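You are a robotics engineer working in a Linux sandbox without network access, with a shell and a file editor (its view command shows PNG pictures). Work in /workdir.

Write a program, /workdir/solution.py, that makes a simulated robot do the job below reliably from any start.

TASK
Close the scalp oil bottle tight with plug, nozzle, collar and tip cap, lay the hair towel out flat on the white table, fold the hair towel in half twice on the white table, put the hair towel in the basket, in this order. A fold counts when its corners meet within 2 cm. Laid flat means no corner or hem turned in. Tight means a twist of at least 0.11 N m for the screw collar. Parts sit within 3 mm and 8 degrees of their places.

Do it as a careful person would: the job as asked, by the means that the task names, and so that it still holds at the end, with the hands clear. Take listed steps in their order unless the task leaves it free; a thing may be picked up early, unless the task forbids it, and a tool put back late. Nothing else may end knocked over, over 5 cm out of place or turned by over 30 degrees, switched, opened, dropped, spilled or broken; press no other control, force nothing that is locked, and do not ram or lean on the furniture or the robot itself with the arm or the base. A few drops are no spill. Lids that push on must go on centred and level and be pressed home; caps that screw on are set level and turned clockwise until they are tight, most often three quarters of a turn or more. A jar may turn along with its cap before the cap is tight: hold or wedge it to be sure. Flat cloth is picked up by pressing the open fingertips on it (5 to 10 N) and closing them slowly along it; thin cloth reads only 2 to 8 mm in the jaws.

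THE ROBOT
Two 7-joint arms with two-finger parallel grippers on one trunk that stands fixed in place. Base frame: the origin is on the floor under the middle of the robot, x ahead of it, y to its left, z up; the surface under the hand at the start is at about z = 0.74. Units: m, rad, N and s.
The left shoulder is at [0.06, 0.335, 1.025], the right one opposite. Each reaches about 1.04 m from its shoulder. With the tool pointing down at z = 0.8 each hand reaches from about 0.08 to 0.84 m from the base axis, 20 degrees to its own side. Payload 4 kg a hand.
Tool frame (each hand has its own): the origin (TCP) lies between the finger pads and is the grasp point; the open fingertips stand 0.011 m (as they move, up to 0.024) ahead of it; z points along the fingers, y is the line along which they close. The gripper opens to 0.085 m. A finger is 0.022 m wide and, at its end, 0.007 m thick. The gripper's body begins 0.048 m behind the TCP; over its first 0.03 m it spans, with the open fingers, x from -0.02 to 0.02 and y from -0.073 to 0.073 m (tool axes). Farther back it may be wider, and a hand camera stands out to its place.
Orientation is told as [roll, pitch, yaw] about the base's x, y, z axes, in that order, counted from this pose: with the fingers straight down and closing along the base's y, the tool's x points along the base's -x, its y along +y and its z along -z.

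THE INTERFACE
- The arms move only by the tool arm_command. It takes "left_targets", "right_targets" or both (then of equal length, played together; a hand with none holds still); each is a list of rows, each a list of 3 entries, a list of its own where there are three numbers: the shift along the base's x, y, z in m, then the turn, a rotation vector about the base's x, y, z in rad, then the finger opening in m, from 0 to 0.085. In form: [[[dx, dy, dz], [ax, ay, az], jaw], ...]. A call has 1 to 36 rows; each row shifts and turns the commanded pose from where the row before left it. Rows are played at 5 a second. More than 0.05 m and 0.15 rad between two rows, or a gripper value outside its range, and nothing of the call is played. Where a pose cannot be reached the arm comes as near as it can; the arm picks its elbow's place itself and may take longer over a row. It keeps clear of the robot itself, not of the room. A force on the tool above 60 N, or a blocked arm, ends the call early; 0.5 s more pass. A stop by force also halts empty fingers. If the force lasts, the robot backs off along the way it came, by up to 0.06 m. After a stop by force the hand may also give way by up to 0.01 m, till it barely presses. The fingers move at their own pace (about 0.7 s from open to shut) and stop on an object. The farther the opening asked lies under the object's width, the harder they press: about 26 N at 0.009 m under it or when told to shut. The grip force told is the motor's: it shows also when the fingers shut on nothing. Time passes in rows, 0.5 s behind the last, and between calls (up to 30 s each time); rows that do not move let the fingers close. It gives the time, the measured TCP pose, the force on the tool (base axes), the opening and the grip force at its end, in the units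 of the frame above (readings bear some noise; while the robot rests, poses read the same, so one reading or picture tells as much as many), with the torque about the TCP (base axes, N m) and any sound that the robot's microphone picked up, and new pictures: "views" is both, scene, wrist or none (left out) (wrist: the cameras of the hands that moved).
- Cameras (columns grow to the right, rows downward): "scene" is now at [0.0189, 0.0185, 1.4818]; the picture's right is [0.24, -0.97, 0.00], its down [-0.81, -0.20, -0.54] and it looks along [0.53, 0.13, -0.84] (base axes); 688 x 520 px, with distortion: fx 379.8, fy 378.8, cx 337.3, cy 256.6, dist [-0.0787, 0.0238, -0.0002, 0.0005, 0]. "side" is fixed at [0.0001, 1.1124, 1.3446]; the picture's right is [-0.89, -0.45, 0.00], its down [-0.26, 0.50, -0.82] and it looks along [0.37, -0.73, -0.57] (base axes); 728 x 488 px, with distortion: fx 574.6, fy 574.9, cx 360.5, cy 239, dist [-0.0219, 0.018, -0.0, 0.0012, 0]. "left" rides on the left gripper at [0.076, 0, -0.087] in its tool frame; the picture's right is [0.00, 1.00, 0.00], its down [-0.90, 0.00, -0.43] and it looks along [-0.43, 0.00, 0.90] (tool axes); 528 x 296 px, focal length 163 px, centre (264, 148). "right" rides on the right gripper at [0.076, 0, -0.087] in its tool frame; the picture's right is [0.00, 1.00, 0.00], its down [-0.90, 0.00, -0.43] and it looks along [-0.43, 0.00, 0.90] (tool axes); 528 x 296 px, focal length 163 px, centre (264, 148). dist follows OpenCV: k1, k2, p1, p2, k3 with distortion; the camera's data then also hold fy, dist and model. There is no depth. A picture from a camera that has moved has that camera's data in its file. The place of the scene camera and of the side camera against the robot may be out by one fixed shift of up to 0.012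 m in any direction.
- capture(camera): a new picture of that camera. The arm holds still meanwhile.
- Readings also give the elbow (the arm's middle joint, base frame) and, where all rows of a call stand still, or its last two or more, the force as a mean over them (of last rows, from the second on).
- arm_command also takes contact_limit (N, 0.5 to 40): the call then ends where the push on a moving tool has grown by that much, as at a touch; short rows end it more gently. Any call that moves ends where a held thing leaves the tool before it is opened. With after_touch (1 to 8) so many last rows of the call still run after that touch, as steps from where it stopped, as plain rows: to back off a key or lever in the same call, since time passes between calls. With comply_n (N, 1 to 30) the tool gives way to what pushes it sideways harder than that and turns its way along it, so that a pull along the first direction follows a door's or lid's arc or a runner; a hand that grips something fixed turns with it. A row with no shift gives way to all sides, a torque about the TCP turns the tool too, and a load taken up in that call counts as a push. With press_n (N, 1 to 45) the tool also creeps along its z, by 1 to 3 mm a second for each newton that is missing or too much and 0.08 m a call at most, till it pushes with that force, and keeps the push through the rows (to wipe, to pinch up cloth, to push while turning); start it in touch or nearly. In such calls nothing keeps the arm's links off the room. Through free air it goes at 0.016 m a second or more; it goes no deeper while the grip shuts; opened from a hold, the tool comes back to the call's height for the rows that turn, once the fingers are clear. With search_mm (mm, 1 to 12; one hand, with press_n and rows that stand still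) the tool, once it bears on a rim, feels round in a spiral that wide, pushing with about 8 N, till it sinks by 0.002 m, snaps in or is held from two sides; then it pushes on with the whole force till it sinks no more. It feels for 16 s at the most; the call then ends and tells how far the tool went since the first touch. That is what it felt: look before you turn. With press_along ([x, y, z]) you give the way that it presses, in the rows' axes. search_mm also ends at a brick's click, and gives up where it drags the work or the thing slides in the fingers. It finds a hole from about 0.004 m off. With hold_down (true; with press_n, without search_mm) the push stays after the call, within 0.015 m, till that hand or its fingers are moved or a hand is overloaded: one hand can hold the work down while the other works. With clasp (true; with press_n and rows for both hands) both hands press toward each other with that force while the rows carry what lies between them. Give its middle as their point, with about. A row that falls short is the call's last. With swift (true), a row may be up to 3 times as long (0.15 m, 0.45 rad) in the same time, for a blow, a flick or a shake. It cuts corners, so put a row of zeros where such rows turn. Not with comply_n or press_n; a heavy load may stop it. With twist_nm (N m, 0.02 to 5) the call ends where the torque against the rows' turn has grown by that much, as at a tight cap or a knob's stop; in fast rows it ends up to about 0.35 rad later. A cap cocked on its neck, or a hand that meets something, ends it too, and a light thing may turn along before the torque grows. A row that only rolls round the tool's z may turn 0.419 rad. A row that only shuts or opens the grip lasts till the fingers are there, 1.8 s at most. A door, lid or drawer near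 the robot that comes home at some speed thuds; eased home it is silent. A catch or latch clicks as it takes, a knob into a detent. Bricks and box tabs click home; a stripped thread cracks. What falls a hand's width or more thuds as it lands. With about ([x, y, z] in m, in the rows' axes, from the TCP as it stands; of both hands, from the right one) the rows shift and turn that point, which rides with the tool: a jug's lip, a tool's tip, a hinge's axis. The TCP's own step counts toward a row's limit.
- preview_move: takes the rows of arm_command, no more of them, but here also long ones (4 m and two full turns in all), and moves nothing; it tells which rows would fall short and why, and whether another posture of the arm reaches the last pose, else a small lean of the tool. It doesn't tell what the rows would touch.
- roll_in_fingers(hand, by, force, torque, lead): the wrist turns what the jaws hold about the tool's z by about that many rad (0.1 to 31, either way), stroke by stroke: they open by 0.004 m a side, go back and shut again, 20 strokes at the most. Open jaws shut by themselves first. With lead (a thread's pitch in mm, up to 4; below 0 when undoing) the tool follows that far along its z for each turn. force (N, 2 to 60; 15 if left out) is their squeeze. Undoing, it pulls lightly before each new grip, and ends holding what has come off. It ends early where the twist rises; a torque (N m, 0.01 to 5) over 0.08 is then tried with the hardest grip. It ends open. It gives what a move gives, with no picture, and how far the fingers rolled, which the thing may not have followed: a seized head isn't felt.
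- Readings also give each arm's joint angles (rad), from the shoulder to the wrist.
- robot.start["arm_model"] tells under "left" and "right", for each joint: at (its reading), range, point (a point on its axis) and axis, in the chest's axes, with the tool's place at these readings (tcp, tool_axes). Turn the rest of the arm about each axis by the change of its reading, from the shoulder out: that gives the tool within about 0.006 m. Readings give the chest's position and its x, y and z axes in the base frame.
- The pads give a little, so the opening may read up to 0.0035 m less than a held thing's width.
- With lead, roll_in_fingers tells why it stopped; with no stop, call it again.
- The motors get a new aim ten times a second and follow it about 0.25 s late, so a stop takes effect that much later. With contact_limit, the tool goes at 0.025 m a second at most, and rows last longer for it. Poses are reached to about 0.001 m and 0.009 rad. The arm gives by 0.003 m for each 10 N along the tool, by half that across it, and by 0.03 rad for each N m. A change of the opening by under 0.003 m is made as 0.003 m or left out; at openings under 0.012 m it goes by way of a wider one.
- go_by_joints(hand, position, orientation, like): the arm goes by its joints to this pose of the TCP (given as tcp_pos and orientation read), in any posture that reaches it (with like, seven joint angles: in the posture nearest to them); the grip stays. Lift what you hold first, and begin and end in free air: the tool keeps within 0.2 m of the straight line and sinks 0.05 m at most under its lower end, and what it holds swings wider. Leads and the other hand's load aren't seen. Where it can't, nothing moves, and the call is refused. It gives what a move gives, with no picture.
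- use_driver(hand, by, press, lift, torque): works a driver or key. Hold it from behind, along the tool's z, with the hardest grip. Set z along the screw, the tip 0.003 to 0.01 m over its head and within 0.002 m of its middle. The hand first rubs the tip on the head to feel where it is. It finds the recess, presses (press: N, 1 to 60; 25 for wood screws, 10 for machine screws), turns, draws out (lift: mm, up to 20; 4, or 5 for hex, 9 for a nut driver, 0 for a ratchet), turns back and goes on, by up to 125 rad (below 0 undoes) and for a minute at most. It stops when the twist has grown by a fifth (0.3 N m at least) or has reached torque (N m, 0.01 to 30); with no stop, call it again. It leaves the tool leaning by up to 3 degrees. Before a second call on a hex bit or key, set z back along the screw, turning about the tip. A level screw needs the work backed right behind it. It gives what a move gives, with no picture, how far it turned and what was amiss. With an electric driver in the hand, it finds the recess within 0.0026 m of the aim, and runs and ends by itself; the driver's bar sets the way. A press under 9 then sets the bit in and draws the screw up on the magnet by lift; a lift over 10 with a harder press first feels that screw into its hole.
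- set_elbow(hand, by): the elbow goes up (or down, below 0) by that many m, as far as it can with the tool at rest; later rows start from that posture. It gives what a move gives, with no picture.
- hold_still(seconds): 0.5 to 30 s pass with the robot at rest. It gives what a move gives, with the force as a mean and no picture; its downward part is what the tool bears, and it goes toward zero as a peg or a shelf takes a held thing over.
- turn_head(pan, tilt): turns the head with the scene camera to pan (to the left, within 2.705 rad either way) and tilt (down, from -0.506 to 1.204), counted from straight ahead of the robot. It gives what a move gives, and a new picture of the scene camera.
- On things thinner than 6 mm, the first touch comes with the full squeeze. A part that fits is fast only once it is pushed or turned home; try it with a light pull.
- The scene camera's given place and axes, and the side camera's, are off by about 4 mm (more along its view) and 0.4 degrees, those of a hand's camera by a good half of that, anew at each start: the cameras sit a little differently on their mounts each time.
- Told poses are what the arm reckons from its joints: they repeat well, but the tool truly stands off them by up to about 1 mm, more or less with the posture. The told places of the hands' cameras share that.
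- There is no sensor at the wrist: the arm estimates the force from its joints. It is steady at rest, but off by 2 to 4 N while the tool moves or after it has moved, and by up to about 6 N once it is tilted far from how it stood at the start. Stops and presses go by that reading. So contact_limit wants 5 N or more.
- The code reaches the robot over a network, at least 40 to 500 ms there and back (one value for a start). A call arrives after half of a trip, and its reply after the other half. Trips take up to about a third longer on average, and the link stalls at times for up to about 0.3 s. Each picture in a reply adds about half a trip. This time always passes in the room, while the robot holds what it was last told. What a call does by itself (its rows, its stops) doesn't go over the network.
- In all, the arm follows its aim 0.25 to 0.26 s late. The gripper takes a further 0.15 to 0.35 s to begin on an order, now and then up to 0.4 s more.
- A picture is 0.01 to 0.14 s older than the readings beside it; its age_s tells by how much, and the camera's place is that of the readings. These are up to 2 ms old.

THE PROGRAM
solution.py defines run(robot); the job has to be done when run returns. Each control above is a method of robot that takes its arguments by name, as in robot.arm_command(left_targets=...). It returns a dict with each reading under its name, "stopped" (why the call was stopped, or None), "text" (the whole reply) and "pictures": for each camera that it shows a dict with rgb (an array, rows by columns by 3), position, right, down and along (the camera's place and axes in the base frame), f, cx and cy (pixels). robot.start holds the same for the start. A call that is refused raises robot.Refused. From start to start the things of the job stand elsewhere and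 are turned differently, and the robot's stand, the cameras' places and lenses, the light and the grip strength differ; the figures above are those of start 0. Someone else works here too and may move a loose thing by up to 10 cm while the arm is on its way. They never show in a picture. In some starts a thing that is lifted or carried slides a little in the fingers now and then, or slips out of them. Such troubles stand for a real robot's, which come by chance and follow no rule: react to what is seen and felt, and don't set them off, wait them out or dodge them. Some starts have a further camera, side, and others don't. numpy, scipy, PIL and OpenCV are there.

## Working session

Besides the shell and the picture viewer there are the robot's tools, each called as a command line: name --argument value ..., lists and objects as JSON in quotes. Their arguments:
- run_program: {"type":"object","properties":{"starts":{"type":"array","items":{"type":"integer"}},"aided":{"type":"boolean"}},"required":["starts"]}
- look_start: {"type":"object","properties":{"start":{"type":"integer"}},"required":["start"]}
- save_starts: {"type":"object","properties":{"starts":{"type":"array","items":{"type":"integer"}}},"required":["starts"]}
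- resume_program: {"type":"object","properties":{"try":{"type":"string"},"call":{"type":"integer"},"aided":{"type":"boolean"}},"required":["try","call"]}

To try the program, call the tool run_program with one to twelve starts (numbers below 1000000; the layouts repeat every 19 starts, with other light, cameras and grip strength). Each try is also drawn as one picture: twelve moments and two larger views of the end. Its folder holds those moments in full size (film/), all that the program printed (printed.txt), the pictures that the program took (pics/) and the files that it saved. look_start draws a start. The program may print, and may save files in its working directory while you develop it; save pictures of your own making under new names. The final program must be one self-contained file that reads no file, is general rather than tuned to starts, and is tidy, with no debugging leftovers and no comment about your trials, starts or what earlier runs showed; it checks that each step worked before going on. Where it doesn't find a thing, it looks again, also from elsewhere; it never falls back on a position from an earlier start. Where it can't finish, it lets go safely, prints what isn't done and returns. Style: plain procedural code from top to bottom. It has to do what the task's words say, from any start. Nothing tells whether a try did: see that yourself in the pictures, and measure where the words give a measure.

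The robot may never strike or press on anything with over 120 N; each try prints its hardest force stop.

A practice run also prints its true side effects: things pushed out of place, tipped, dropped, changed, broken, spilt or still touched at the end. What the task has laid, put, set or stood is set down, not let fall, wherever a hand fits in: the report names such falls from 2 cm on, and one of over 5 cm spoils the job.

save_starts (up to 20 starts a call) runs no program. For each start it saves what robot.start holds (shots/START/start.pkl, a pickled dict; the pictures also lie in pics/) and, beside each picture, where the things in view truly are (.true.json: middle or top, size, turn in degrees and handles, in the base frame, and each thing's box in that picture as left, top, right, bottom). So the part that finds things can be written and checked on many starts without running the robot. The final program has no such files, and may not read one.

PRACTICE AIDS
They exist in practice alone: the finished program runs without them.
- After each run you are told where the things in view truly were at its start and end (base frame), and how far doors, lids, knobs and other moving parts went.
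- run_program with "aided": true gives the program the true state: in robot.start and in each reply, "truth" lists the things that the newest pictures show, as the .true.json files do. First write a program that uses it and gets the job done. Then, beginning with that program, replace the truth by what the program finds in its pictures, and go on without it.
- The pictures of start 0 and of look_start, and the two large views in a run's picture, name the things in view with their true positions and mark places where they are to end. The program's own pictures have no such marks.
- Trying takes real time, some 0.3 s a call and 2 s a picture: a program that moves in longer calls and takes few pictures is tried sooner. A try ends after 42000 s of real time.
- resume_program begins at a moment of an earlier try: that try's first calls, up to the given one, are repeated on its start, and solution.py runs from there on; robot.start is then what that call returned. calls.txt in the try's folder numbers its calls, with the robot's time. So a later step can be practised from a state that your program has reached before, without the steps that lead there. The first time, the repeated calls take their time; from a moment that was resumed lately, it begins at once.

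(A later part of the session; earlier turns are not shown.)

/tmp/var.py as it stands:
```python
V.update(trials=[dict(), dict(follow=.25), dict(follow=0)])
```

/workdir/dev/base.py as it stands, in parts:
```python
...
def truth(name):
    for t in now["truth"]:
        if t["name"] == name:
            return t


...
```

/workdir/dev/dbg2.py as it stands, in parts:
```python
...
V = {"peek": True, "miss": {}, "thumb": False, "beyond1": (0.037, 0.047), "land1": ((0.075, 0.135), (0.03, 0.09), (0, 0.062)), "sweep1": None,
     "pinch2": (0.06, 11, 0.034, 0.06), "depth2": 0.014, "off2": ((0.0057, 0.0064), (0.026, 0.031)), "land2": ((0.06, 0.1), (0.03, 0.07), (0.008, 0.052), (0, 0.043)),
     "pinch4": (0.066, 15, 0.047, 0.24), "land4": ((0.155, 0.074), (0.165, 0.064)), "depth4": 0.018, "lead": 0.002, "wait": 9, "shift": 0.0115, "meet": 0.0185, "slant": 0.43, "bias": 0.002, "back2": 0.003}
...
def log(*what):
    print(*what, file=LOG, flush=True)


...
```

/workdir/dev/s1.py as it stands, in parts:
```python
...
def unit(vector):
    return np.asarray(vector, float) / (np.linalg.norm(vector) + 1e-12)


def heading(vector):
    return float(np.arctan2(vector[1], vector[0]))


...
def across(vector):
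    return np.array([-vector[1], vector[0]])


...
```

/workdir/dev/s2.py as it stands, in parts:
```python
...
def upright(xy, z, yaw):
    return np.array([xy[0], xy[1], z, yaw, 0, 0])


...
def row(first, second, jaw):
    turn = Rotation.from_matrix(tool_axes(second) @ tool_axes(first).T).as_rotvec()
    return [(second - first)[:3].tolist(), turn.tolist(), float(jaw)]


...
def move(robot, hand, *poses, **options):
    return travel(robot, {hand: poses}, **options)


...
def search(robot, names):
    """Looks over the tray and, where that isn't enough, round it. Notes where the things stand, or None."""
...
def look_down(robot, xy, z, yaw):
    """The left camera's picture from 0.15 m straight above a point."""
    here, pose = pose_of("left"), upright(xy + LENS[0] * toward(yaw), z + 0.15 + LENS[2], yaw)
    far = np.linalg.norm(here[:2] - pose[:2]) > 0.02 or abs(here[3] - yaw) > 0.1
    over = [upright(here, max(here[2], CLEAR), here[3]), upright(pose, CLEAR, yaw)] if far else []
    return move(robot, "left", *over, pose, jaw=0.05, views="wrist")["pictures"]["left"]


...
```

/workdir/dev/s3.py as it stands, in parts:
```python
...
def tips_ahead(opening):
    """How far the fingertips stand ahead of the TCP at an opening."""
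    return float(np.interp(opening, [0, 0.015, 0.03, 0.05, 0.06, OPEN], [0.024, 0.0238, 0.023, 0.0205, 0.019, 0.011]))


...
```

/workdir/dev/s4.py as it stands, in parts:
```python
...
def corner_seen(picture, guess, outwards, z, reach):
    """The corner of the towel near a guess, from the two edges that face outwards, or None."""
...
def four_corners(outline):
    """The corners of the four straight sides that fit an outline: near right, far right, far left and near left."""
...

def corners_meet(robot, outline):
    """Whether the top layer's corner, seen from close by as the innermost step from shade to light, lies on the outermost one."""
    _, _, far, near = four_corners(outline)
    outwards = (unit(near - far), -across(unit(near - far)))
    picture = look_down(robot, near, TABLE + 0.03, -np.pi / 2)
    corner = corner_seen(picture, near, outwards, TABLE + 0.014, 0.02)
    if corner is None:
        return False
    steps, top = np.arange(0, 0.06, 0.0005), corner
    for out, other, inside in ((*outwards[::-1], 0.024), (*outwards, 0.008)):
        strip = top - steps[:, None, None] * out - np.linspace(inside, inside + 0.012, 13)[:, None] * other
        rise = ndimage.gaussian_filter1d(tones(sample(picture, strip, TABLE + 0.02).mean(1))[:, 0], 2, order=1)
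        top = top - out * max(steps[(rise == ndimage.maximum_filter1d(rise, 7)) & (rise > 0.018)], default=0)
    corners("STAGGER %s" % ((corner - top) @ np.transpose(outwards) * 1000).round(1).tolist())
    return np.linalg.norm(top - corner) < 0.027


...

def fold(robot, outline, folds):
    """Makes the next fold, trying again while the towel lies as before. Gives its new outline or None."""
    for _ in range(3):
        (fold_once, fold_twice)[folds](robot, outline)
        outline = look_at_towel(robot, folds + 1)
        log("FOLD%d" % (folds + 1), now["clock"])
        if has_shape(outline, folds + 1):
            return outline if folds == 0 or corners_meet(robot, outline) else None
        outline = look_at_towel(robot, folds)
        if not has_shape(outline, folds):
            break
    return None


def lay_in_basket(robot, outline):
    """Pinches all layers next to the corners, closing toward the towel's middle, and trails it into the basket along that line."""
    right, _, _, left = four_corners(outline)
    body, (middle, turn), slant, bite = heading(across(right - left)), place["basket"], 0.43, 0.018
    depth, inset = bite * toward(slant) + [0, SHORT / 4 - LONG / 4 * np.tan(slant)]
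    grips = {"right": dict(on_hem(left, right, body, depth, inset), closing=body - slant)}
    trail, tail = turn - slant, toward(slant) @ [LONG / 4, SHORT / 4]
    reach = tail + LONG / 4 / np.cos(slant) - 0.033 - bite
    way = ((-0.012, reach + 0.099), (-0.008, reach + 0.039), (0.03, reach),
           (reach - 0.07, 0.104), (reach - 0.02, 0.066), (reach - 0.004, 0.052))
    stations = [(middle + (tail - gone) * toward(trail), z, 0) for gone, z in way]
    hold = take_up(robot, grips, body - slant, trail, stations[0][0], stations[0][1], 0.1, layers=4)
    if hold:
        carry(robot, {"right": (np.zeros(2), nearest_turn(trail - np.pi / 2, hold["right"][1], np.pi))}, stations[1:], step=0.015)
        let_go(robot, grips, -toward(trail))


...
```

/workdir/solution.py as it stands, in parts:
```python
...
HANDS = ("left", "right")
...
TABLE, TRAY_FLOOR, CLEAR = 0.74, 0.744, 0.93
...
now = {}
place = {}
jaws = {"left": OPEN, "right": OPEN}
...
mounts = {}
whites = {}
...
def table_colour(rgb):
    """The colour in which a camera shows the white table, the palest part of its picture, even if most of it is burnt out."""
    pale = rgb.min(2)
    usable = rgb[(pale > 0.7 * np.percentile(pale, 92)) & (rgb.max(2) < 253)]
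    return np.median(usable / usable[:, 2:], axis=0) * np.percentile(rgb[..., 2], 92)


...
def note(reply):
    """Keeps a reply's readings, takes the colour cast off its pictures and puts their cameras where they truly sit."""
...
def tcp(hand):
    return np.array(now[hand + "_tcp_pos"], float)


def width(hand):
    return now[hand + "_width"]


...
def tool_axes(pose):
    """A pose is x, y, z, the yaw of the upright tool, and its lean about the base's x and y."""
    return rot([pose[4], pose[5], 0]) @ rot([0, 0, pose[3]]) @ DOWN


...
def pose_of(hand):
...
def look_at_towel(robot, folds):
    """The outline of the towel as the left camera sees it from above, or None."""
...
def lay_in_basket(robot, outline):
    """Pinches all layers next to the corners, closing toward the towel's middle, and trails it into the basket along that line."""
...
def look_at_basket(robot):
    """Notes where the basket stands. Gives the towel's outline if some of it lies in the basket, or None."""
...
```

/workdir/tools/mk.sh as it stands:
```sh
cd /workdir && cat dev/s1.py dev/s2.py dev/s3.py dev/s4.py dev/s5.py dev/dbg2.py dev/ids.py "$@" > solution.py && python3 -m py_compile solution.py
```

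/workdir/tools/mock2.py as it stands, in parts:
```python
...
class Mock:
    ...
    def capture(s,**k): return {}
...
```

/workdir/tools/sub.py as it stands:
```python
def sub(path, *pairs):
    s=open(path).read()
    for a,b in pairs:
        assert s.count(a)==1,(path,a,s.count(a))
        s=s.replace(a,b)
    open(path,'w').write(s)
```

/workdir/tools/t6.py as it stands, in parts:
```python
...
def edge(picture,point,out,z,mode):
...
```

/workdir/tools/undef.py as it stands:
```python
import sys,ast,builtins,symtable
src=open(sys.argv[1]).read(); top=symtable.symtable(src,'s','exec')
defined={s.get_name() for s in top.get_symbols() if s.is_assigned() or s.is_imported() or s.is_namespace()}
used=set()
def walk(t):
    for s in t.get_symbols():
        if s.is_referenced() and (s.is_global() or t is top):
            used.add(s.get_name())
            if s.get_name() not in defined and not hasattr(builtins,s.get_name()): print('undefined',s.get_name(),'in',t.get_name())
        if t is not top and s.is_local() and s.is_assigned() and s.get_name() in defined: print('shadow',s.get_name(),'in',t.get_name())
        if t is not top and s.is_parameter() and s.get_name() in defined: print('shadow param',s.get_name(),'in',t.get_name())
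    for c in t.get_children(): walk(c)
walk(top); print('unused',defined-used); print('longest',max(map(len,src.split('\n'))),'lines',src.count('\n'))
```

```bash
cd /workdir; cat > tools/t51.py <<'EOF'
# table -> basket layer offsets per run
import re,sys,glob,numpy as np
cs=lambda s: np.array(eval(re.findall(r'\[\[.*?\]\]',s)[0]))
f=lambda a: ' '.join('%3d'%round(v) for v in np.ravel(a))
sp=lambda c: np.linalg.norm(c[:,None,:2]-c[:,:2],axis=2).max()
for r in sys.argv[1:]:
  for d in sorted(glob.glob('/workdir/runs/%s_start*'%r)):
    try: L=open(d+'/log.txt').read().split('\n')
    except OSError: continue
    isl=lambda x: re.match(r'\s+look \d+ \S+ \[\[',x)
    for k,l in enumerate(L):
        if not('in basket? ' in l and 'False' not in l and float(l.split()[-1])<0.05): continue
        b=cs(next(x for x in L[k::-1] if isl(x)))
        p=[j for j in range(k) if L[j].startswith('pinched')]
        if not p: continue
        j=p[-1]
        c=cs(next(x for x in L[j::-1] if isl(x)))
        if sp(c)>40: continue
        order=np.argsort(c[:,2],kind='stable'); c=c[order]; b=b[order]
        P=eval(re.search(r' r (\[.*?\])',L[j])[1]); w=float(re.search(r' w (\S+)',L[j])[1])*1e3
        ws=[float(re.search(r'\], (0\.\d+), \[',x)[1])*1e3 for x in L[j:k] if x.startswith('carry')]
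        print(d[-12:].replace('_start',' '),'lay%2d'%(int(d.split('start')[-1])%19),'T x',f((c-c[0])[1:,0]),'y',f((c-c[0])[1:,1]),'=%2.0f'%sp(c),'| B x',f((b-b[0])[1:,0]),'y',f((b-b[0])[1:,1]),'z',f(b[:,2]-740),'=%2.0f'%sp(b),'| w %.1f %.1f'%(w,ws[-1] if ws else 0),'lean',f(np.array(P[4:])*100))
EOF
python3 tools/t51.py 059 065 066; sed -n 1,200p dev/dbg2.py
```

```text
import time
T0 = time.time()
V = {"peek": True, "miss": {}, "thumb": False, "beyond1": (0.037, 0.047), "land1": ((0.075, 0.135), (0.03, 0.09), (0, 0.062)), "sweep1": None,
     "pinch2": (0.06, 11, 0.034, 0.06), "depth2": 0.014, "off2": ((0.0057, 0.0064), (0.026, 0.031)), "land2": ((0.06, 0.1), (0.03, 0.07), (0.008, 0.052), (0, 0.043)),
     "pinch4": (0.066, 15, 0.047, 0.24), "land4": ((0.155, 0.074), (0.165, 0.064)), "depth4": 0.018, "lead": 0.002, "wait": 9, "shift": 0.0115, "meet": 0.0185, "slant": 0.43, "bias": 0.002, "back2": 0.003}
LOG = open("log.txt", "w")
known = {}
count = [0]


def log(*what):
    print(*what, file=LOG, flush=True)


def brief(reply):
    return [l[:200] for l in reply.get("text", "").split("\n") if l and not any(l.startswith(k) for k in ("clock", "left_", "right_", "chest", "head", "left joints", "right joints"))]


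def truth(name):
    return next((t for t in now.get("truth") or [] if name in t["name"]), None)


def watch(reply):
    if reply.get("stopped"):
        log("STOP", reply["clock"], reply["stopped"], *brief(reply))
    elif any("heard" in l for l in brief(reply)):
        log("SOUND", reply["clock"], *brief(reply))
    if not reply.get("pictures"):
        now["truth"] = None
    if time.time() - T0 > V.get("cap", 1e9):
        V["cap"] = 1e9
        raise TimeoutError("dev cap")


def shortfall(at, options):
    for hand, goal in at.items():
        miss = pose_of(hand) - goal
        if not now["stopped"] and (np.linalg.norm(miss[:3]) > 0.006 or np.linalg.norm(miss[3:]) > 0.05):
            log("SHORT", now["clock"], hand, goal.round(3).tolist(), miss.round(3).tolist(), now[hand + "_joint angles"], *brief(now))


def show(tag, *hands):
    for hand in hands:
        log(tag, "t", now["clock"], "r", round(time.time() - T0), hand[0], pose_of(hand).round(4).tolist(), "F", now[hand + "_force"], "w", now[hand + "_width"], now[hand + "_finger_force"], *brief(now))


def measured(name, xy, share, coloured=None):
    key = {"bottle": "scalp oil bottle", "closed bottle": "collar", "cap": "tip cap"}.get(name.replace("top ", ""), name.replace("top ", ""))
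    t = truth(key)
    log("measured", name, now["clock"], xy.round(4), "share", round(share, 2), coloured, t and ("err", ((xy - t["centre"][:2]) * 1000).round(1).tolist(), "z", t["centre"][2]))


def corners(tag):
    t = truth("hair towel")
    log("  ", tag, now["clock"], t and (np.array(t["own_corners"]) * 1000).round().astype(int).tolist(), t and t["lies_open"], "top", t and t["top_z"])
    return t and np.array(t["own_corners"])


def carried(hold, options):
    log("carry", now["clock"], [(pose_of(hand).round(3).tolist(), width(hand), now[hand + "_force"]) for hand in hold])
    if options.get("views"):
        corners("carried")


def seen(outline, picture, middle, z):
    count[0] += 1
    steps = np.arange(-0.4, 0.4, CELL)
    xy = np.stack(np.meshgrid(middle[0] - steps, middle[1] - steps, indexing="ij"), -1)
    im = np.nan_to_num(sample(picture, xy, z)).clip(0, 255).astype(np.uint8)[..., ::-1].copy()
    px = lambda p: tuple(int(round(v)) for v in ((middle - p[:2] + 0.4) / CELL)[::-1])
    c = corners("look %d" % count[0])
    if outline is not None:
        for tip in tips_of(outline):
            cv2.circle(im, px(tip["xy"]), 4, (0, 0, 255), 1)
        log("   quad", (four_corners(outline) * 1000).round().astype(int).tolist(), "tips", [(t["xy"].round(3).tolist(), round(float(t["angle"]), 2)) for t in tips_of(outline)], "hems", [(round(h["body"], 1), round(float(h["flaw"]), 3)) for h in straight_hems(outline)])
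    if c is not None:
        for p in c:
            cv2.circle(im, px(p), 2, (255, 0, 255), -1)
    cv2.imwrite("look%02d.png" % count[0], im)


def peek(robot, tag, name):
    key = {"bottle": "scalp oil bottle", "closed bottle": "scalp oil bottle", "cap": "tip cap"}.get(name, name)
    t = next((t for t in robot.capture(camera="left").get("truth") or [] if key in t["name"]), None) if V["peek"] else None
    log("peek", tag, name, now["clock"], width("left"), t and ((t["centre"] - tcp("left") + [0, 0, grip_height(name) - ROUND[name]["height"] / 2 if "bottle" not in name else grip_height(name) - .05]) * 1000).round(1), t and t["tilt"])




def where(robot, camera, goal=None):
    t = next((t for t in robot.capture(camera=camera).get("truth") or [] if "scalp oil bottle" in t["name"]), None) if V["peek"] else None
    log("where", camera, now["clock"], goal, t and t["centre"], t and t["tilt"])Traceback (most recent call last):
  File "/workdir/tools/t51.py", line 12, in <module>
    if not('in basket? ' in l and 'False' not in l and float(l.split()[-1])<0.05): continue
                                                       ~~~~~^^^^^^^^^^^^^^^
ValueError: could not convert string to float: 'np.True_)'
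```

```bash
cd /workdir; sed -i "s/ and float(l.split()\[-1\])<0.05/ and 'True' not in l and float(l.split()[-1])<0.05/" tools/t51.py; python3 tools/t51.py 065 066
```

```text
065 147 lay14 T x   6  -1   0 y   8   7 -10 =19 | B x  11   5   4 y  13  12  -5 z   7   7  15  26 =19 | w 11.6 10.4 lean   0 -28
065 148 lay15 T x   2   0   2 y  14  11  -3 =17 | B x   4   3   5 y  15   9  -9 z   7  10  18  25 =24 | w 53.6 12.4 lean   1 -25
065 149 lay16 T x   0   2  -1 y  11   8 -14 =25 | B x   5   7   5 y  14  10 -10 z   7   7  17  30 =24 | w 12.8 11.6 lean -12 -22
065 149 lay16 T x   0  -1   5 y  10   9 -10 =21 | B x -11 -12  -3 y  11   6  -9 z   7   7  19  30 =22 | w 12.5 11.3 lean -10 -23
065 150 lay17 T x   3   1  -1 y  13  13  -2 =16 | B x -18 -22 -25 y  25  25  12 z   7  17  25  46 =33 | w 14.3 13.2 lean  -1 -28
065 151 lay18 T x   5   4   1 y  15   3  -9 =24 | B x   9   5   0 y  14  23  11 z   7  12  20  46 =24 | w 15.8 13.3 lean -14 -19
065 152 lay 0 T x   4   3   1 y  14  11  -3 =17 | B x   0   3   0 y  20  17   0 z   7   7  14  28 =20 | w 14.8 11.8 lean -14 -20
065 156 lay 4 T x   5   6   4 y  15  10   0 =16 | B x   3  12   8 y  11   8  -2 z   7  11  18  26 =14 | w 14.3 13.3 lean -10 -22
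065 158 lay 6 T x   0   0  -2 y   6   0 -15 =21 | B x   3   5   7 y  12   3 -10 z   7  11  18  25 =22 | w 12.3 11.6 lean -13 -21
065 176 lay 5 T x  -5  -1  -2 y -12   7  -9 =19 | B x  -7  -1  -4 y -16   4  -9 z   7   7  13  25 =21 | w 13.6 12.7 lean   9 -31
065 183 lay12 T x   3   6   4 y  12  14   0 =15 | B x   6  12   9 y  17  18   3 z   7   8  13  24 =22 | w 14.8 13.7 lean -14 -20
066 161 lay 9 T x  -2  -3  -1 y  11   7  -4 =15 | B x   9  13  10 y  10  10  -2 z   7  10  17  31 =16 | w 16.0 14.1 lean -11 -23
066 162 lay10 T x  -2  -6  -7 y   9   5  -4 =14 | B x -13 -15 -20 y   9   8  -4 z   7   7  13  21 =20 | w 12.7 11.6 lean  -4 -26
066 164 lay12 T x   2  -2  -7 y   7   5 -14 =23 | B x   1   4  -3 y   7   8 -12 z   7  11  17  32 =21 | w 14.7 13.2 lean -12 -22
066 165 lay13 T x  -1  -2  -4 y   9   5  -7 =16 | B x -13 -15 -19 y  11  11  -6 z   7  14  24  31 =20 | w 12.9 9.9 lean  -2 -27
066 171 lay 0 T x  -1   0  -5 y  14   8  -7 =21 | B x  -8  -8 -14 y   5   7 -19 z   7  11  21  33 =27 | w 10.4 9.1 lean -11 -22
066 174 lay 3 T x   2  -1   1 y  15  12  -3 =18 | B x   6   4   5 y  14  13  -4 z   7   7  18  27 =18 | w 16.0 14.0 lean -10 -23
066 175 lay 4 T x  -1  -3  -2 y  12  11  -5 =17 | B x -16 -19 -22 y   9  10  -9 z   7   7  12  19 =24 | w 11.7 10.8 lean  -6 -25
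066 177 lay 6 T x  -2  -6  -2 y  10   8  -8 =18 | B x  -5  -7  -8 y   9   9  -7 z   7  12  17  25 =16 | w 12.1 10.9 lean  -9 -24
066 178 lay 7 T x  -3  -4  -4 y   8   7  -6 =14 | B x   7  11   7 y  11  11  -2 z   7   8  17  24 =16 | w 15.9 14.1 lean -10 -22
066 192 lay 2 T x   3  -2  -7 y   8   2  -9 =20 | B x -14 -21 -36 y  11   9  -2 z   7   7  18  19 =36 | w 11.3 8.5 lean  -7 -24
066 195 lay 5 T x  -1   2  -1 y   9   6   0 = 9 | B x  -5  -5 -19 y  12  14   4 z   7   7  20  29 =19 | w 10.8 9.7 lean  10 -33
```

```bash
cd /workdir; cat tools/var.sh; cat dev/x4.py; cat dev/x7.py | head -60; sed -n 66,80p runs/066_start177/calls.txt | cut -c1-200; cat dev/ids.py | head -20
```

```text
# var.sh wrapper 'V.update args'
cd /workdir; echo "V.update($2)" > /tmp/var.py; sh tools/mk.sh dev/rr.py $1 /tmp/var.py; date


V.update(basket=(0.495, -0.138), order=[2, 1, 0, 3])
_play = play


def shot(robot, tag):
    note(robot.capture(camera="right"))
    cv2.imwrite("s_%s.png" % tag, now["pictures"]["right"]["rgb"].clip(0, 255).astype(np.uint8)[..., ::-1])
    c = np.array(truth("hair towel")["own_corners"])[V["order"]] * 1000 - [0, 0, 740]
    t = tcp("right") * 1000
    w = width("right") * 1000
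    print(tag, "L1", c[0, :2].round().astype(int).tolist(), "L3", c[2].round().astype(int).tolist(), "L4", c[3].round().astype(int).tolist(), "faces %.0f %.0f tipz %.1f x %.0f" % (t[1] - w / 2, t[1] + w / 2, t[2] - 740 - 1000 * tips_ahead(w / 1000), t[0]), "F", now["right_force"][1:])


def play(robot, rows, views="none", **options):
    if "press_n" not in options:
        return _play(robot, rows, views, **options)
    n = len(rows["right"])
    cuts = [0, 6, 9, 12, 15, 18, n]
    shot(robot, "p00")
    for a, b in zip(cuts, cuts[1:]):
        _play(robot, {hand: own[a:b] for hand, own in rows.items()}, views, hold_down=True, **options)
        shot(robot, "p%02d" % b)
    return now


def do_job(robot):
    restore(robot)
    outline = towel_outline(now["pictures"]["left"], place["towel"] + SHAPES[1]["middle"], TABLE + 0.008)
    near, far, far_left, near_left = four_corners(outline)
    ahead = across(unit(far - near))
    grips = {"left": on_hem(far, near, heading(ahead), 0.021), "right": on_hem(near, far, heading(ahead), 0.021)}
    hold = take_hold(robot, grips, (near_left + far_left) / 2, layers=2)
    shot(robot, "q1")
    carry(robot, hold, [(middle_of(grips) + 0.025 * ahead, 0.075, 0)], step=0.015)
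    shot(robot, "q2")
    return 4


V.update(basket=(0.495, -0.288), order=[2, 1, 0, 3])


def true_corners():
    return np.array(truth("hair towel")["own_corners"])[V["order"]]


def square(robot, tag, jaw=0.066, depth=0.018, press=15, tilt=0.24, follow=0.5, to=0, lift=0, inset=0.027, height=0.047, lead=0.002):
    c = true_corners()
    xy, way = np.array([c[:, 0].min() + inset, c[:, 1].max() - depth]), np.array([0.0, -1.0])

    def over(z):
        return upright(xy, TABLE + z, 0.0) + [0, 0, 0, 0, *(-tilt * across(way))]

    travel(robot, {"right": [over(0.11), over(height + 0.03)]}, jaw=jaw)
    travel(robot, {"right": [over(height)]}, step=0.02)
    gaps = np.arange(jaw - 0.004, max(to - 0.001, 0.024), -0.004)
    steps = [(jaw, 0)] * 9 + [(gaps[0], 0.0003)] + [(gap, follow * 0.004) for gap in gaps[1:]] + [(to, follow * 0.004)] * (1 if to else 2) + [(to, 0)] * 2
    play(robot, {"right": [[[*(shift * way).tolist(), 0], [0, 0, 0], float(gap)] for gap, shift in steps]}, press_n=press)
    print(tag, "w", width("right"), "z", round(tcp("right")[2] - TABLE, 4), now["right_force"], now["stopped"])
    snap(robot, tag + "a")
    if lift:
        p = upright(tcp("right"), TABLE + 0.045, 0.0)
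        move(robot, "right", shifted(p, dz=lift), p, step=0.015)
    V["lead"] = lead
    let_go(robot, ["right"], -way) if not to else move(robot, "right", shifted(pose_of("right"), dz=0.08), step=0.02)
    snap(robot, tag + "b")


def do_job(robot):
    restore(robot)
    state("start")
    move(robot, "left", aside("left"))
    c = np.array(V["c"])
    move(robot, "right", pose_at("right", (c[0] + 0.027, c[1] - 0.018, 0.93), 0.0))
    snap(robot, "0")
    for i, args in enumerate(V["trials"]):
        print(args)
        square(robot, "t%d" % i, **args)
    return 4


V["c"] = (0.35, 0.2)
66 257.1 s arm_command
67 260.1 s arm_command
68 261.8 s arm_command
69 267.6 s arm_command
70 270.5 s arm_command
71 272.7 s arm_command
72 274.5 s arm_command
73 276.5 s arm_command
74 278.2 s arm_command
75 280.8 s arm_command
76 283.1 s arm_command
77 284.8 s arm_command
78 286.7 s arm_command
79 288.4 s arm_command
80 290.8 s arm_command
IDS = {0: [0.4956, 0.5236], 1: [0.4213, 0.3453], 2: [0.3773, 0.4407], 3: [0.5092, 0.4599], 4: [0.4589, 0.5895], 5: [0.4398, 0.6105], 6: [0.3798, 0.4988], 7: [0.424, 0.4887], 8: [0.4046, 0.463], 9: [0.5095, 0.5709], 10: [0.1635, 0.6577], 11: [0.4874, 0.4708], 12: [0.441, 0.4458], 13: [0.3964, 0.4852], 14: [0.4388, 0.6112], 15: [0.3373, 0.4843], 16: [0.3942, 0.4878], 17: [0.4633, 0.5011], 18: [0.4355, 0.4515]}

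def start_id(robot):
    p = np.array(robot.start["left_tcp_pos"][:2])
    return min(IDS, key=lambda i: np.linalg.norm(p - IDS[i]))
```

```bash
cd /workdir; cat dev/rr.py; cat > dev/x8.py <<'EOF'


_pinch, _let_go, _carry = pinch, let_go, carry
shots = []


def true_corners():
    return np.array(truth("hair towel")["own_corners"])[V["order"]]


def shot(robot, tag):
    note(robot.capture(camera="right"))
    im = now["pictures"]["right"]["rgb"].clip(0, 255).astype(np.uint8)[110:296, 150:380, ::-1]
    im = cv2.resize(im, None, fx=1.5, fy=1.5, interpolation=cv2.INTER_CUBIC)
    cv2.putText(im, tag, (2, 12), 0, 0.45, (0, 0, 255))
    shots.append(im)
    ims = shots + [0 * im] * (-len(shots) % 4)
    cv2.imwrite("shots.png", np.vstack([np.hstack(ims[i:i + 4]) for i in range(0, len(ims), 4)]))
    c = true_corners()
    axes = tool_axes(pose_of("right"))
    d = ((c - tcp("right")) @ axes * 1000).round().astype(int)
    print("%-7s" % tag, "w %.1f z %.0f" % (width("right") * 1000, (tcp("right")[2] - TABLE) * 1000), "u", d[:, 1].tolist(), "v", d[:, 0].tolist(), "up", (24 - d[:, 2]).tolist())


def state(tag):
    c = true_corners() * 1000
    d = c[:, :2] - c[0, :2]
    f = lambda a: np.round(a).astype(int).tolist()
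    print("STATE", tag, "L1", f(c[0, :2]), "x", f(d[1:, 0]), "y", f(d[1:, 1]), "z", f(c[:, 2] - 740), "= %.0f" % np.linalg.norm(d[:, None] - d, axis=2).max())


def pinch(robot, grips, yaws, layers):
    held = _pinch(robot, grips, yaws, layers)
    shot(robot, "pinched")
    return held


def carry(robot, hold, stations, **options):
    for k in ([[0], [1], [2], [3], [4]] if len(stations) == 5 else [range(len(stations))]):
        held = _carry(robot, hold, [stations[i] for i in k], **options)
        pictures = now["pictures"]
        shot(robot, "carry%d" % k[-1])
        now["pictures"] = pictures or now["pictures"]
    return held


def let_go(robot, hands, sweep=None):
    global play
    _play = play

    def play(robot, rows, views="none", **options):
        globals()["play"] = _play
        _play(robot, {"right": rows["right"][:4]})
        shot(robot, "half")
        _play(robot, {"right": rows["right"][4:]})
        shot(robot, "open")
        return now

    _let_go(robot, hands, sweep)
    shot(robot, "left")


def do_job(robot):
    for hand in HANDS:
        whites[hand], mounts[hand] = table_colour(robot.start["pictures"]["left"]["rgb"]), np.zeros(3)
    note(robot.start)
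    jaws["left"] = 0.05
    V["order"] = np.argsort(np.array(truth("hair towel")["own_corners"])[:, 2])
    b = np.array(V["basket"])
    place.update(edge=b[0] - 0.19, basket=(b, 0.0), towel=b + [0.06, 0.327])
    state("start")
    outline = look_at_towel(robot, 2)
    look_at_basket(robot)
    lay_in_basket(robot, outline)
    state("end")
    return 4


V["basket"] = (0.497, -0.187)
EOF
sh tools/mk.sh dev/x8.py; python3 tools/undef.py solution.py
```

```text
def restore(robot):
    for hand in HANDS:
        picture = robot.start["pictures"][hand]
        whites[hand], mounts[hand] = table_colour(picture["rgb"]), mount_error(picture)
    note(robot.start)
    b = np.array(V["basket"])
    place.update(edge=b[0] - 0.19, basket=(b, 0.0), towel=b + [0.06, 0.327])


def state(tag):
    t = truth("hair towel")
    if t:
        c = np.array(t["own_corners"]) * 1000
        c = c[V["order"]]
        d = c[:, :2] - c[0, :2]
        print(tag, "L1", c[0, :2].round().astype(int).tolist(), "x", d[1:, 0].round().astype(int).tolist(), "y", d[1:, 1].round().astype(int).tolist(), "z", (c[:, 2] - 740).round().astype(int).tolist(), "= %.0f" % np.linalg.norm(d[:, None] - d, axis=2).max(), "top", t["top_z"])


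def snap(robot, tag, hand="right"):
    note(robot.capture(camera=hand))
    cv2.imwrite("s_%s.png" % tag, now["pictures"][hand]["rgb"].clip(0, 255).astype(np.uint8)[..., ::-1])
    state(tag)


def profile(robot, tag, xy):
    """The near side seen from low and in front."""
    pose = upright(xy + [0.01, 0], TABLE + 0.06, 0.0)
    move(robot, "right", shifted(pose, dz=0.06), pose, jaw=OPEN)
    snap(robot, tag)
    move(robot, "right", shifted(pose, dz=0.06))
shadow seen in misfit
shadow seen in sample
shadow param count in still
shadow count in play
shadow seen in hold_bottle
shadow count in tips_of
shadow corners in has_shape
unused {'known', 'start_id', 'run'}
longest 411 lines 1413
```

resume_program --try "066_start177" --call 70 --aided true

```text
start 177: the program ran to its end; ended at 327 s after 29 calls; force stops 0; side effects: none; picture: runs/069_start177/film.png
truly, at the start (base frame, m): scalp oil bottle middle [0.557, 0.481, 0.794], turned -91.0 degrees; nozzle middle [0.487, 0.452, 0.763], turned -91.0 degrees; drip plug middle [0.488, 0.51, 0.753], turned -91.0 degrees; screw collar middle [0.425, 0.455, 0.753], turned -91.0 degrees; tip cap middle [0.428, 0.511, 0.752], turned -91.0 degrees; hair towel middle [0.529, 0.164, 0.766], its own corners [[0.596, 0.236, 0.743], [0.527, 0.178, 0.743], [0.398, 0.239, 0.743], [0.573, 0.116, 0.783]], 20% lying open; white table top [0.665, 0.172, 0.74], turned 90.0 degrees; towel basket top [0.495, -0.188, 0.744], turned -90.0 degrees; small yellow tray middle [0.497, 0.482, 0.745], turned -91.0 degrees; basket middle [0.495, -0.188, 0.762], turned -90.0 degrees; yellow t-shirt middle [0.722, 0.433, 0.772], its own corners (two of the hem, then the upper outer ends) [[0.801, 0.438,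 0.741], [0.729, 0.429, 0.741], [0.673, 0.531, 0.741], [0.777, 0.356, 0.741]], the middle of its top edge [0.638, 0.456, 0.745], 21% lying open
truly, at the end (base frame, m): scalp oil bottle middle [0.557, 0.481, 0.794], turned -91.0 degrees; nozzle middle [0.487, 0.452, 0.763], turned -91.0 degrees; drip plug middle [0.488, 0.51, 0.753], turned -91.0 degrees; screw collar middle [0.425, 0.455, 0.753], turned -91.0 degrees; tip cap middle [0.428, 0.511, 0.752], turned -91.0 degrees; hair towel middle [0.507, -0.185, 0.755], its own corners [[0.4, -0.115, 0.758], [0.402, -0.112, 0.752], [0.402, -0.121, 0.747], [0.401, -0.132, 0.766]], 27% lying open; white table top [0.665, 0.172, 0.74], turned 90.0 degrees; towel basket top [0.495, -0.188, 0.744], turned -90.0 degrees; basket middle [0.495, -0.188, 0.762], turned -90.0 degrees; small yellow tray middle [0.497, 0.482, 0.745], turned -91.0 degrees; mini blender base middle [0.739, -0.103, 0.782], turned -90.0 degrees; yellow t-shirt middle [0.722, 0.433, 0.772], its own corners (two of the hem, then the upper outer ends) [[0.801, 0.438, 0.741], [0.729, 0.429, 0.741], [0.673, 0.531, 0.741], [0.777, 0.356, 0.741]], the middle of its top edge [0.638, 0.456, 0.745], 21% lying open
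STATE start L1 [354, 290] x [-3, -7, 7] y [9, 7, -8] z [3, 9, 15, 22] = 21
pinched w 10.5 z 32 u [-5, -5, -5, 2] v [10, 22, 17, 8] up [-3, 5, 11, 40]
carry0  w 9.7 z 42 u [-5, -5, -4, 2] v [9, 22, 17, 10] up [-2, 7, 12, 40]
carry2  w 9.7 z 308 u [-6, -5, -5, 2] v [10, 22, 17, 10] up [-4, 6, 11, 39]
carry0  w 9.7 z 248 u [-5, -4, -4, 2] v [9, 22, 17, 9] up [-4, 6, 11, 39]
carry1  w 9.7 z 207 u [-5, -4, -4, 1] v [10, 22, 17, 10] up [-3, 6, 11, 40]
carry2  w 9.7 z 104 u [-5, -4, -4, 2] v [10, 22, 17, 9] up [-3, 6, 11, 39]
carry3  w 9.7 z 67 u [-5, -4, -4, 2] v [10, 23, 17, 10] up [-3, 6, 11, 40]
carry4  w 9.7 z 52 u [-5, -4, -4, 1] v [10, 22, 17, 9] up [-4, 6, 11, 40]
half    w 25.7 z 51 u [-39, -10, -11, 10] v [20, 21, 16, 9] up [-20, 6, 14, 40]
open    w 49.5 z 48 u [-30, -22, -22, -21] v [18, 21, 20, 7] up [-17, 12, 21, 20]
left    w 49.5 z 149 u [-30, -34, -35, -27] v [18, 26, 23, 8] up [-118, -113, -107, -99]
STATE end L1 [402, -121] x [0, -2, -1] y [9, 6, -11] z [7, 12, 18, 26] = 20
The job is done.
```

```bash
ls /workdir/runs/069_start177
```

```text
calls.txt
film
film.png
log.txt
look01.png
look02.png
pics
printed.txt
shots.png
solution.py
```

View /workdir/runs/069_start177/shots.png

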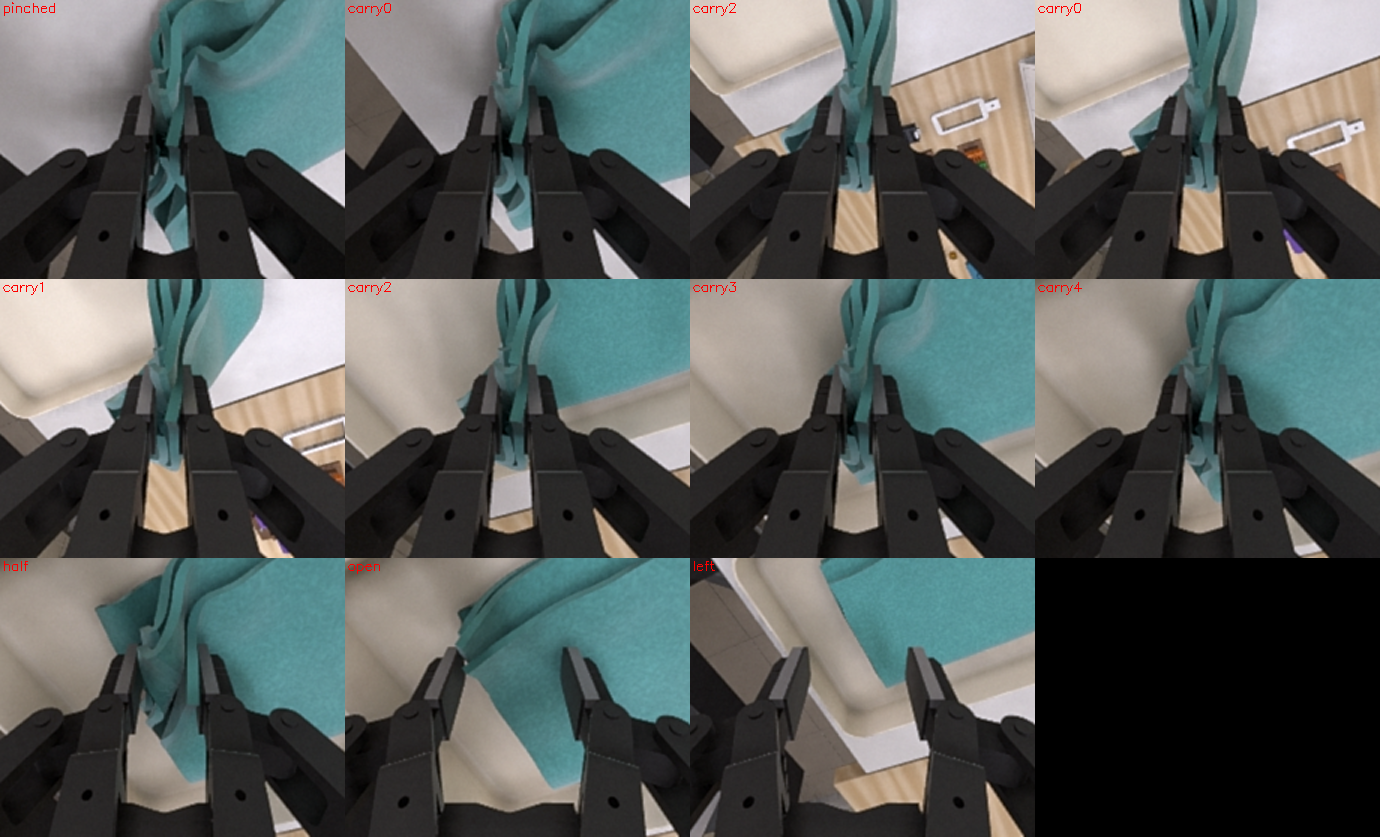

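```bash
cd /workdir; cp dev/s4.py dev/s4_067.py; python3 - <<'EOF'
exec(open('tools/sub.py').read())
sub('dev/s4.py',
('''def corners_meet(robot, outline):
    """Whether the top layer's corner, seen from close by as the innermost step from shade to light, lies on the outermost one."""
    _, _, far, near = four_corners(outline)
    outwards = (unit(near - far), -across(unit(near - far)))
    picture = look_down(robot, near, TABLE + 0.03, -np.pi / 2)
    corner = corner_seen(picture, near, outwards, TABLE + 0.014, 0.02)
    if corner is None:
        return False
''','''def stacked_corners(robot, near, outwards):
    """The outermost corner of the folded towel and the top layer's, seen as the innermost step from shade to light. Or None."""
    picture = look_down(robot, near, TABLE + 0.03, -np.pi / 2)
    corner = corner_seen(picture, near, outwards, TABLE + 0.014, 0.02)
    if corner is None:
        return None
'''),
('''    return np.linalg.norm(top - corner) < 0.027
''','''    return corner, top
'''),
('''def fold(robot, outline, folds):''','''def draw_out(robot, corner, outwards):
    """Sets the fingertips on the top layer and opens them: the rear one pins the towel, the other draws that layer to its edge."""
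    def at(gap, z):
        xy = corner - 0.016 * outwards[0] + (gap / 2 - 0.087) * outwards[1]
        return upright(xy, TABLE + z + tips_ahead(gap), -np.pi) + [0, 0, 0, 0, *(0.05 * -across(outwards[1]))]

    move(robot, "left", at(0.018, 0.06), jaw=0.014, step=0.03)
    move(robot, "left", at(0.018, 0.016), step=0.012)
    gaps = np.r_[np.arange(0.018, 0.08, 0.004), 0.078, 0.078]
    poses = [at(gap, 0.016) for gap in (gaps[0], *gaps)]
    play(robot, {"left": [row(a, b, gap) for a, b, gap in zip(poses, poses[1:], gaps)]})
    move(robot, "left", at(gaps[-1], 0.035), at(gaps[-1], 0.08), step=0.02)


def corners_meet(robot, outline):
    """Whether the corners lie on each other after the second fold. A top layer that lies short is drawn out first."""
    _, _, far, near = four_corners(outline)
    outwards = (unit(near - far), -across(unit(near - far)))
    for tries_left in (2, 1, 0):
        found = stacked_corners(robot, near, outwards)
        if found is None:
            return False
        near, top = found
        if np.linalg.norm(near - top) < 0.017 or not tries_left:
            return np.linalg.norm(near - top) < 0.0235
        draw_out(robot, top, outwards)


def fold(robot, outline, folds):'''),
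('''    body, (middle, turn), slant, bite = heading(across(right - left)), place["basket"], 0.43, 0.018
''','''    body, (middle, turn), slant, bite = heading(across(right - left)), place["basket"], 0.43, V["bite"]
'''),
('''(reach - 0.02, 0.066), (reach - 0.004, 0.052))''','''(reach - 0.02, 0.014 + V["rel"]), (reach - 0.004, V["rel"]))'''))
s=open('dev/x8.py').read()
s=s.replace('''    look_at_basket(robot)
''','''    if V["draw"]:
        _stacked = stacked_corners

        def spy(robot, near, outwards):
            found = _stacked(robot, near, outwards)
            state("seen %s" % ((found[0] - found[1]) * 1000).round(1))
            return found

        globals()["stacked_corners"] = spy
        print(corners_meet(robot, outline))
    look_at_basket(robot)
''')
s+='V.update(draw=False, bite=0.018, rel=0.052)\n'
open('dev/x8.py','w').write(s)
open('tools/var.sh','w').write('''cd /workdir; echo "V.update($2)" > /tmp/var.py; sh tools/mk.sh $1 /tmp/var.py; date\n''')
EOF
sh tools/var.sh dev/x8.py 'draw=True, bite=0.023'
```

```text
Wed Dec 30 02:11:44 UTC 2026
```

resume_program --try "066_start177" --call 70 --aided true

```text
start 177: the program ran to its end; ended at 364 s after 40 calls; force stops 0; side effects: none; picture: runs/070_start177/film.png
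truly, at the start (base frame, m): scalp oil bottle middle [0.557, 0.481, 0.794], turned -91.0 degrees; nozzle middle [0.487, 0.452, 0.763], turned -91.0 degrees; drip plug middle [0.488, 0.51, 0.753], turned -91.0 degrees; screw collar middle [0.425, 0.455, 0.753], turned -91.0 degrees; tip cap middle [0.428, 0.511, 0.752], turned -91.0 degrees; hair towel middle [0.529, 0.164, 0.766], its own corners [[0.596, 0.236, 0.743], [0.527, 0.178, 0.743], [0.398, 0.239, 0.743], [0.573, 0.116, 0.783]], 20% lying open; white table top [0.665, 0.172, 0.74], turned 90.0 degrees; towel basket top [0.495, -0.188, 0.744], turned -90.0 degrees; small yellow tray middle [0.497, 0.482, 0.745], turned -91.0 degrees; basket middle [0.495, -0.188, 0.762], turned -90.0 degrees; yellow t-shirt middle [0.722, 0.433, 0.772], its own corners (two of the hem, then the upper outer ends) [[0.801, 0.438, 0.741], [0.729, 0.429, 0.741], [0.673, 0.531, 0.741], [0.777, 0.356, 0.741]], the middle of its top edge [0.638, 0.456, 0.745], 21% lying open
truly, at the end (base frame, m): scalp oil bottle middle [0.557, 0.481, 0.794], turned -91.0 degrees; nozzle middle [0.487, 0.452, 0.763], turned -91.0 degrees; drip plug middle [0.488, 0.51, 0.753], turned -91.0 degrees; screw collar middle [0.425, 0.455, 0.753], turned -91.0 degrees; tip cap middle [0.428, 0.511, 0.752], turned -91.0 degrees; hair towel middle [0.503, -0.19, 0.755], its own corners [[0.396, -0.113, 0.756], [0.405, -0.112, 0.752], [0.407, -0.123, 0.747], [0.398, -0.128, 0.765]], 28% lying open; white table top [0.665, 0.172, 0.74], turned 90.0 degrees; towel basket top [0.495, -0.188, 0.744], turned -90.0 degrees; basket middle [0.495, -0.188, 0.762], turned -90.0 degrees; small yellow tray middle [0.497, 0.482, 0.745], turned -91.0 degrees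; mini blender base middle [0.739, -0.103, 0.782], turned -90.0 degrees; yellow t-shirt middle [0.722, 0.433, 0.772], its own corners (two of the hem, then the upper outer ends) [[0.801, 0.438, 0.741], [0.729, 0.429, 0.741], [0.673, 0.531, 0.741], [0.777, 0.356, 0.741]], the middle of its top edge [0.638, 0.456, 0.745], 21% lying open
STATE start L1 [354, 290] x [-3, -7, 7] y [9, 7, -8] z [3, 9, 15, 22] = 21
STATE seen [-13.7  20. ] L1 [354, 290] x [-3, -7, 7] y [9, 7, -8] z [3, 9, 15, 22] = 21
STATE seen [-10.6  16.1] L1 [352, 289] x [-3, -7, 5] y [10, 8, -4] z [3, 9, 15, 21] = 17
STATE seen [-8.6 16.2] L1 [352, 290] x [-3, -7, 3] y [9, 7, -4] z [3, 9, 15, 21] = 15
True
pinched w 12.1 z 34 u [-5, -4, -6, -1] v [13, 23, 19, 14] up [0, 5, 5, 45]
carry0  w 11.3 z 41 u [-5, -4, -6, -1] v [14, 22, 18, 14] up [-1, 5, 6, 47]
carry2  w 11.3 z 302 u [-5, -5, -6, -1] v [12, 21, 17, 13] up [-2, 4, 4, 46]
carry0  w 11.3 z 242 u [-5, -5, -6, -1] v [13, 22, 17, 14] up [-2, 4, 5, 46]
carry1  w 11.3 z 203 u [-5, -5, -6, -1] v [13, 22, 18, 14] up [-2, 4, 5, 46]
carry2  w 11.3 z 104 u [-4, -4, -6, 0] v [13, 22, 18, 14] up [-2, 4, 5, 46]
carry3  w 11.3 z 67 u [-6, -5, -6, -1] v [13, 22, 18, 14] up [-2, 4, 5, 46]
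carry4  w 11.3 z 52 u [-5, -5, -6, -1] v [13, 21, 17, 14] up [-2, 4, 5, 46]
half    w 27.3 z 51 u [-12, -11, -14, 1] v [13, 22, 17, 16] up [-1, 2, 5, 45]
open    w 48.0 z 48 u [-31, -21, -24, -16] v [19, 24, 19, 6] up [-17, 6, 10, 37]
left    w 48.0 z 149 u [-31, -37, -45, -37] v [20, 29, 24, 11] up [-118, -113, -109, -100]
STATE end L1 [407, -123] x [-2, -11, -9] y [11, 10, -5] z [7, 12, 16, 25] = 17
The job is done.
```

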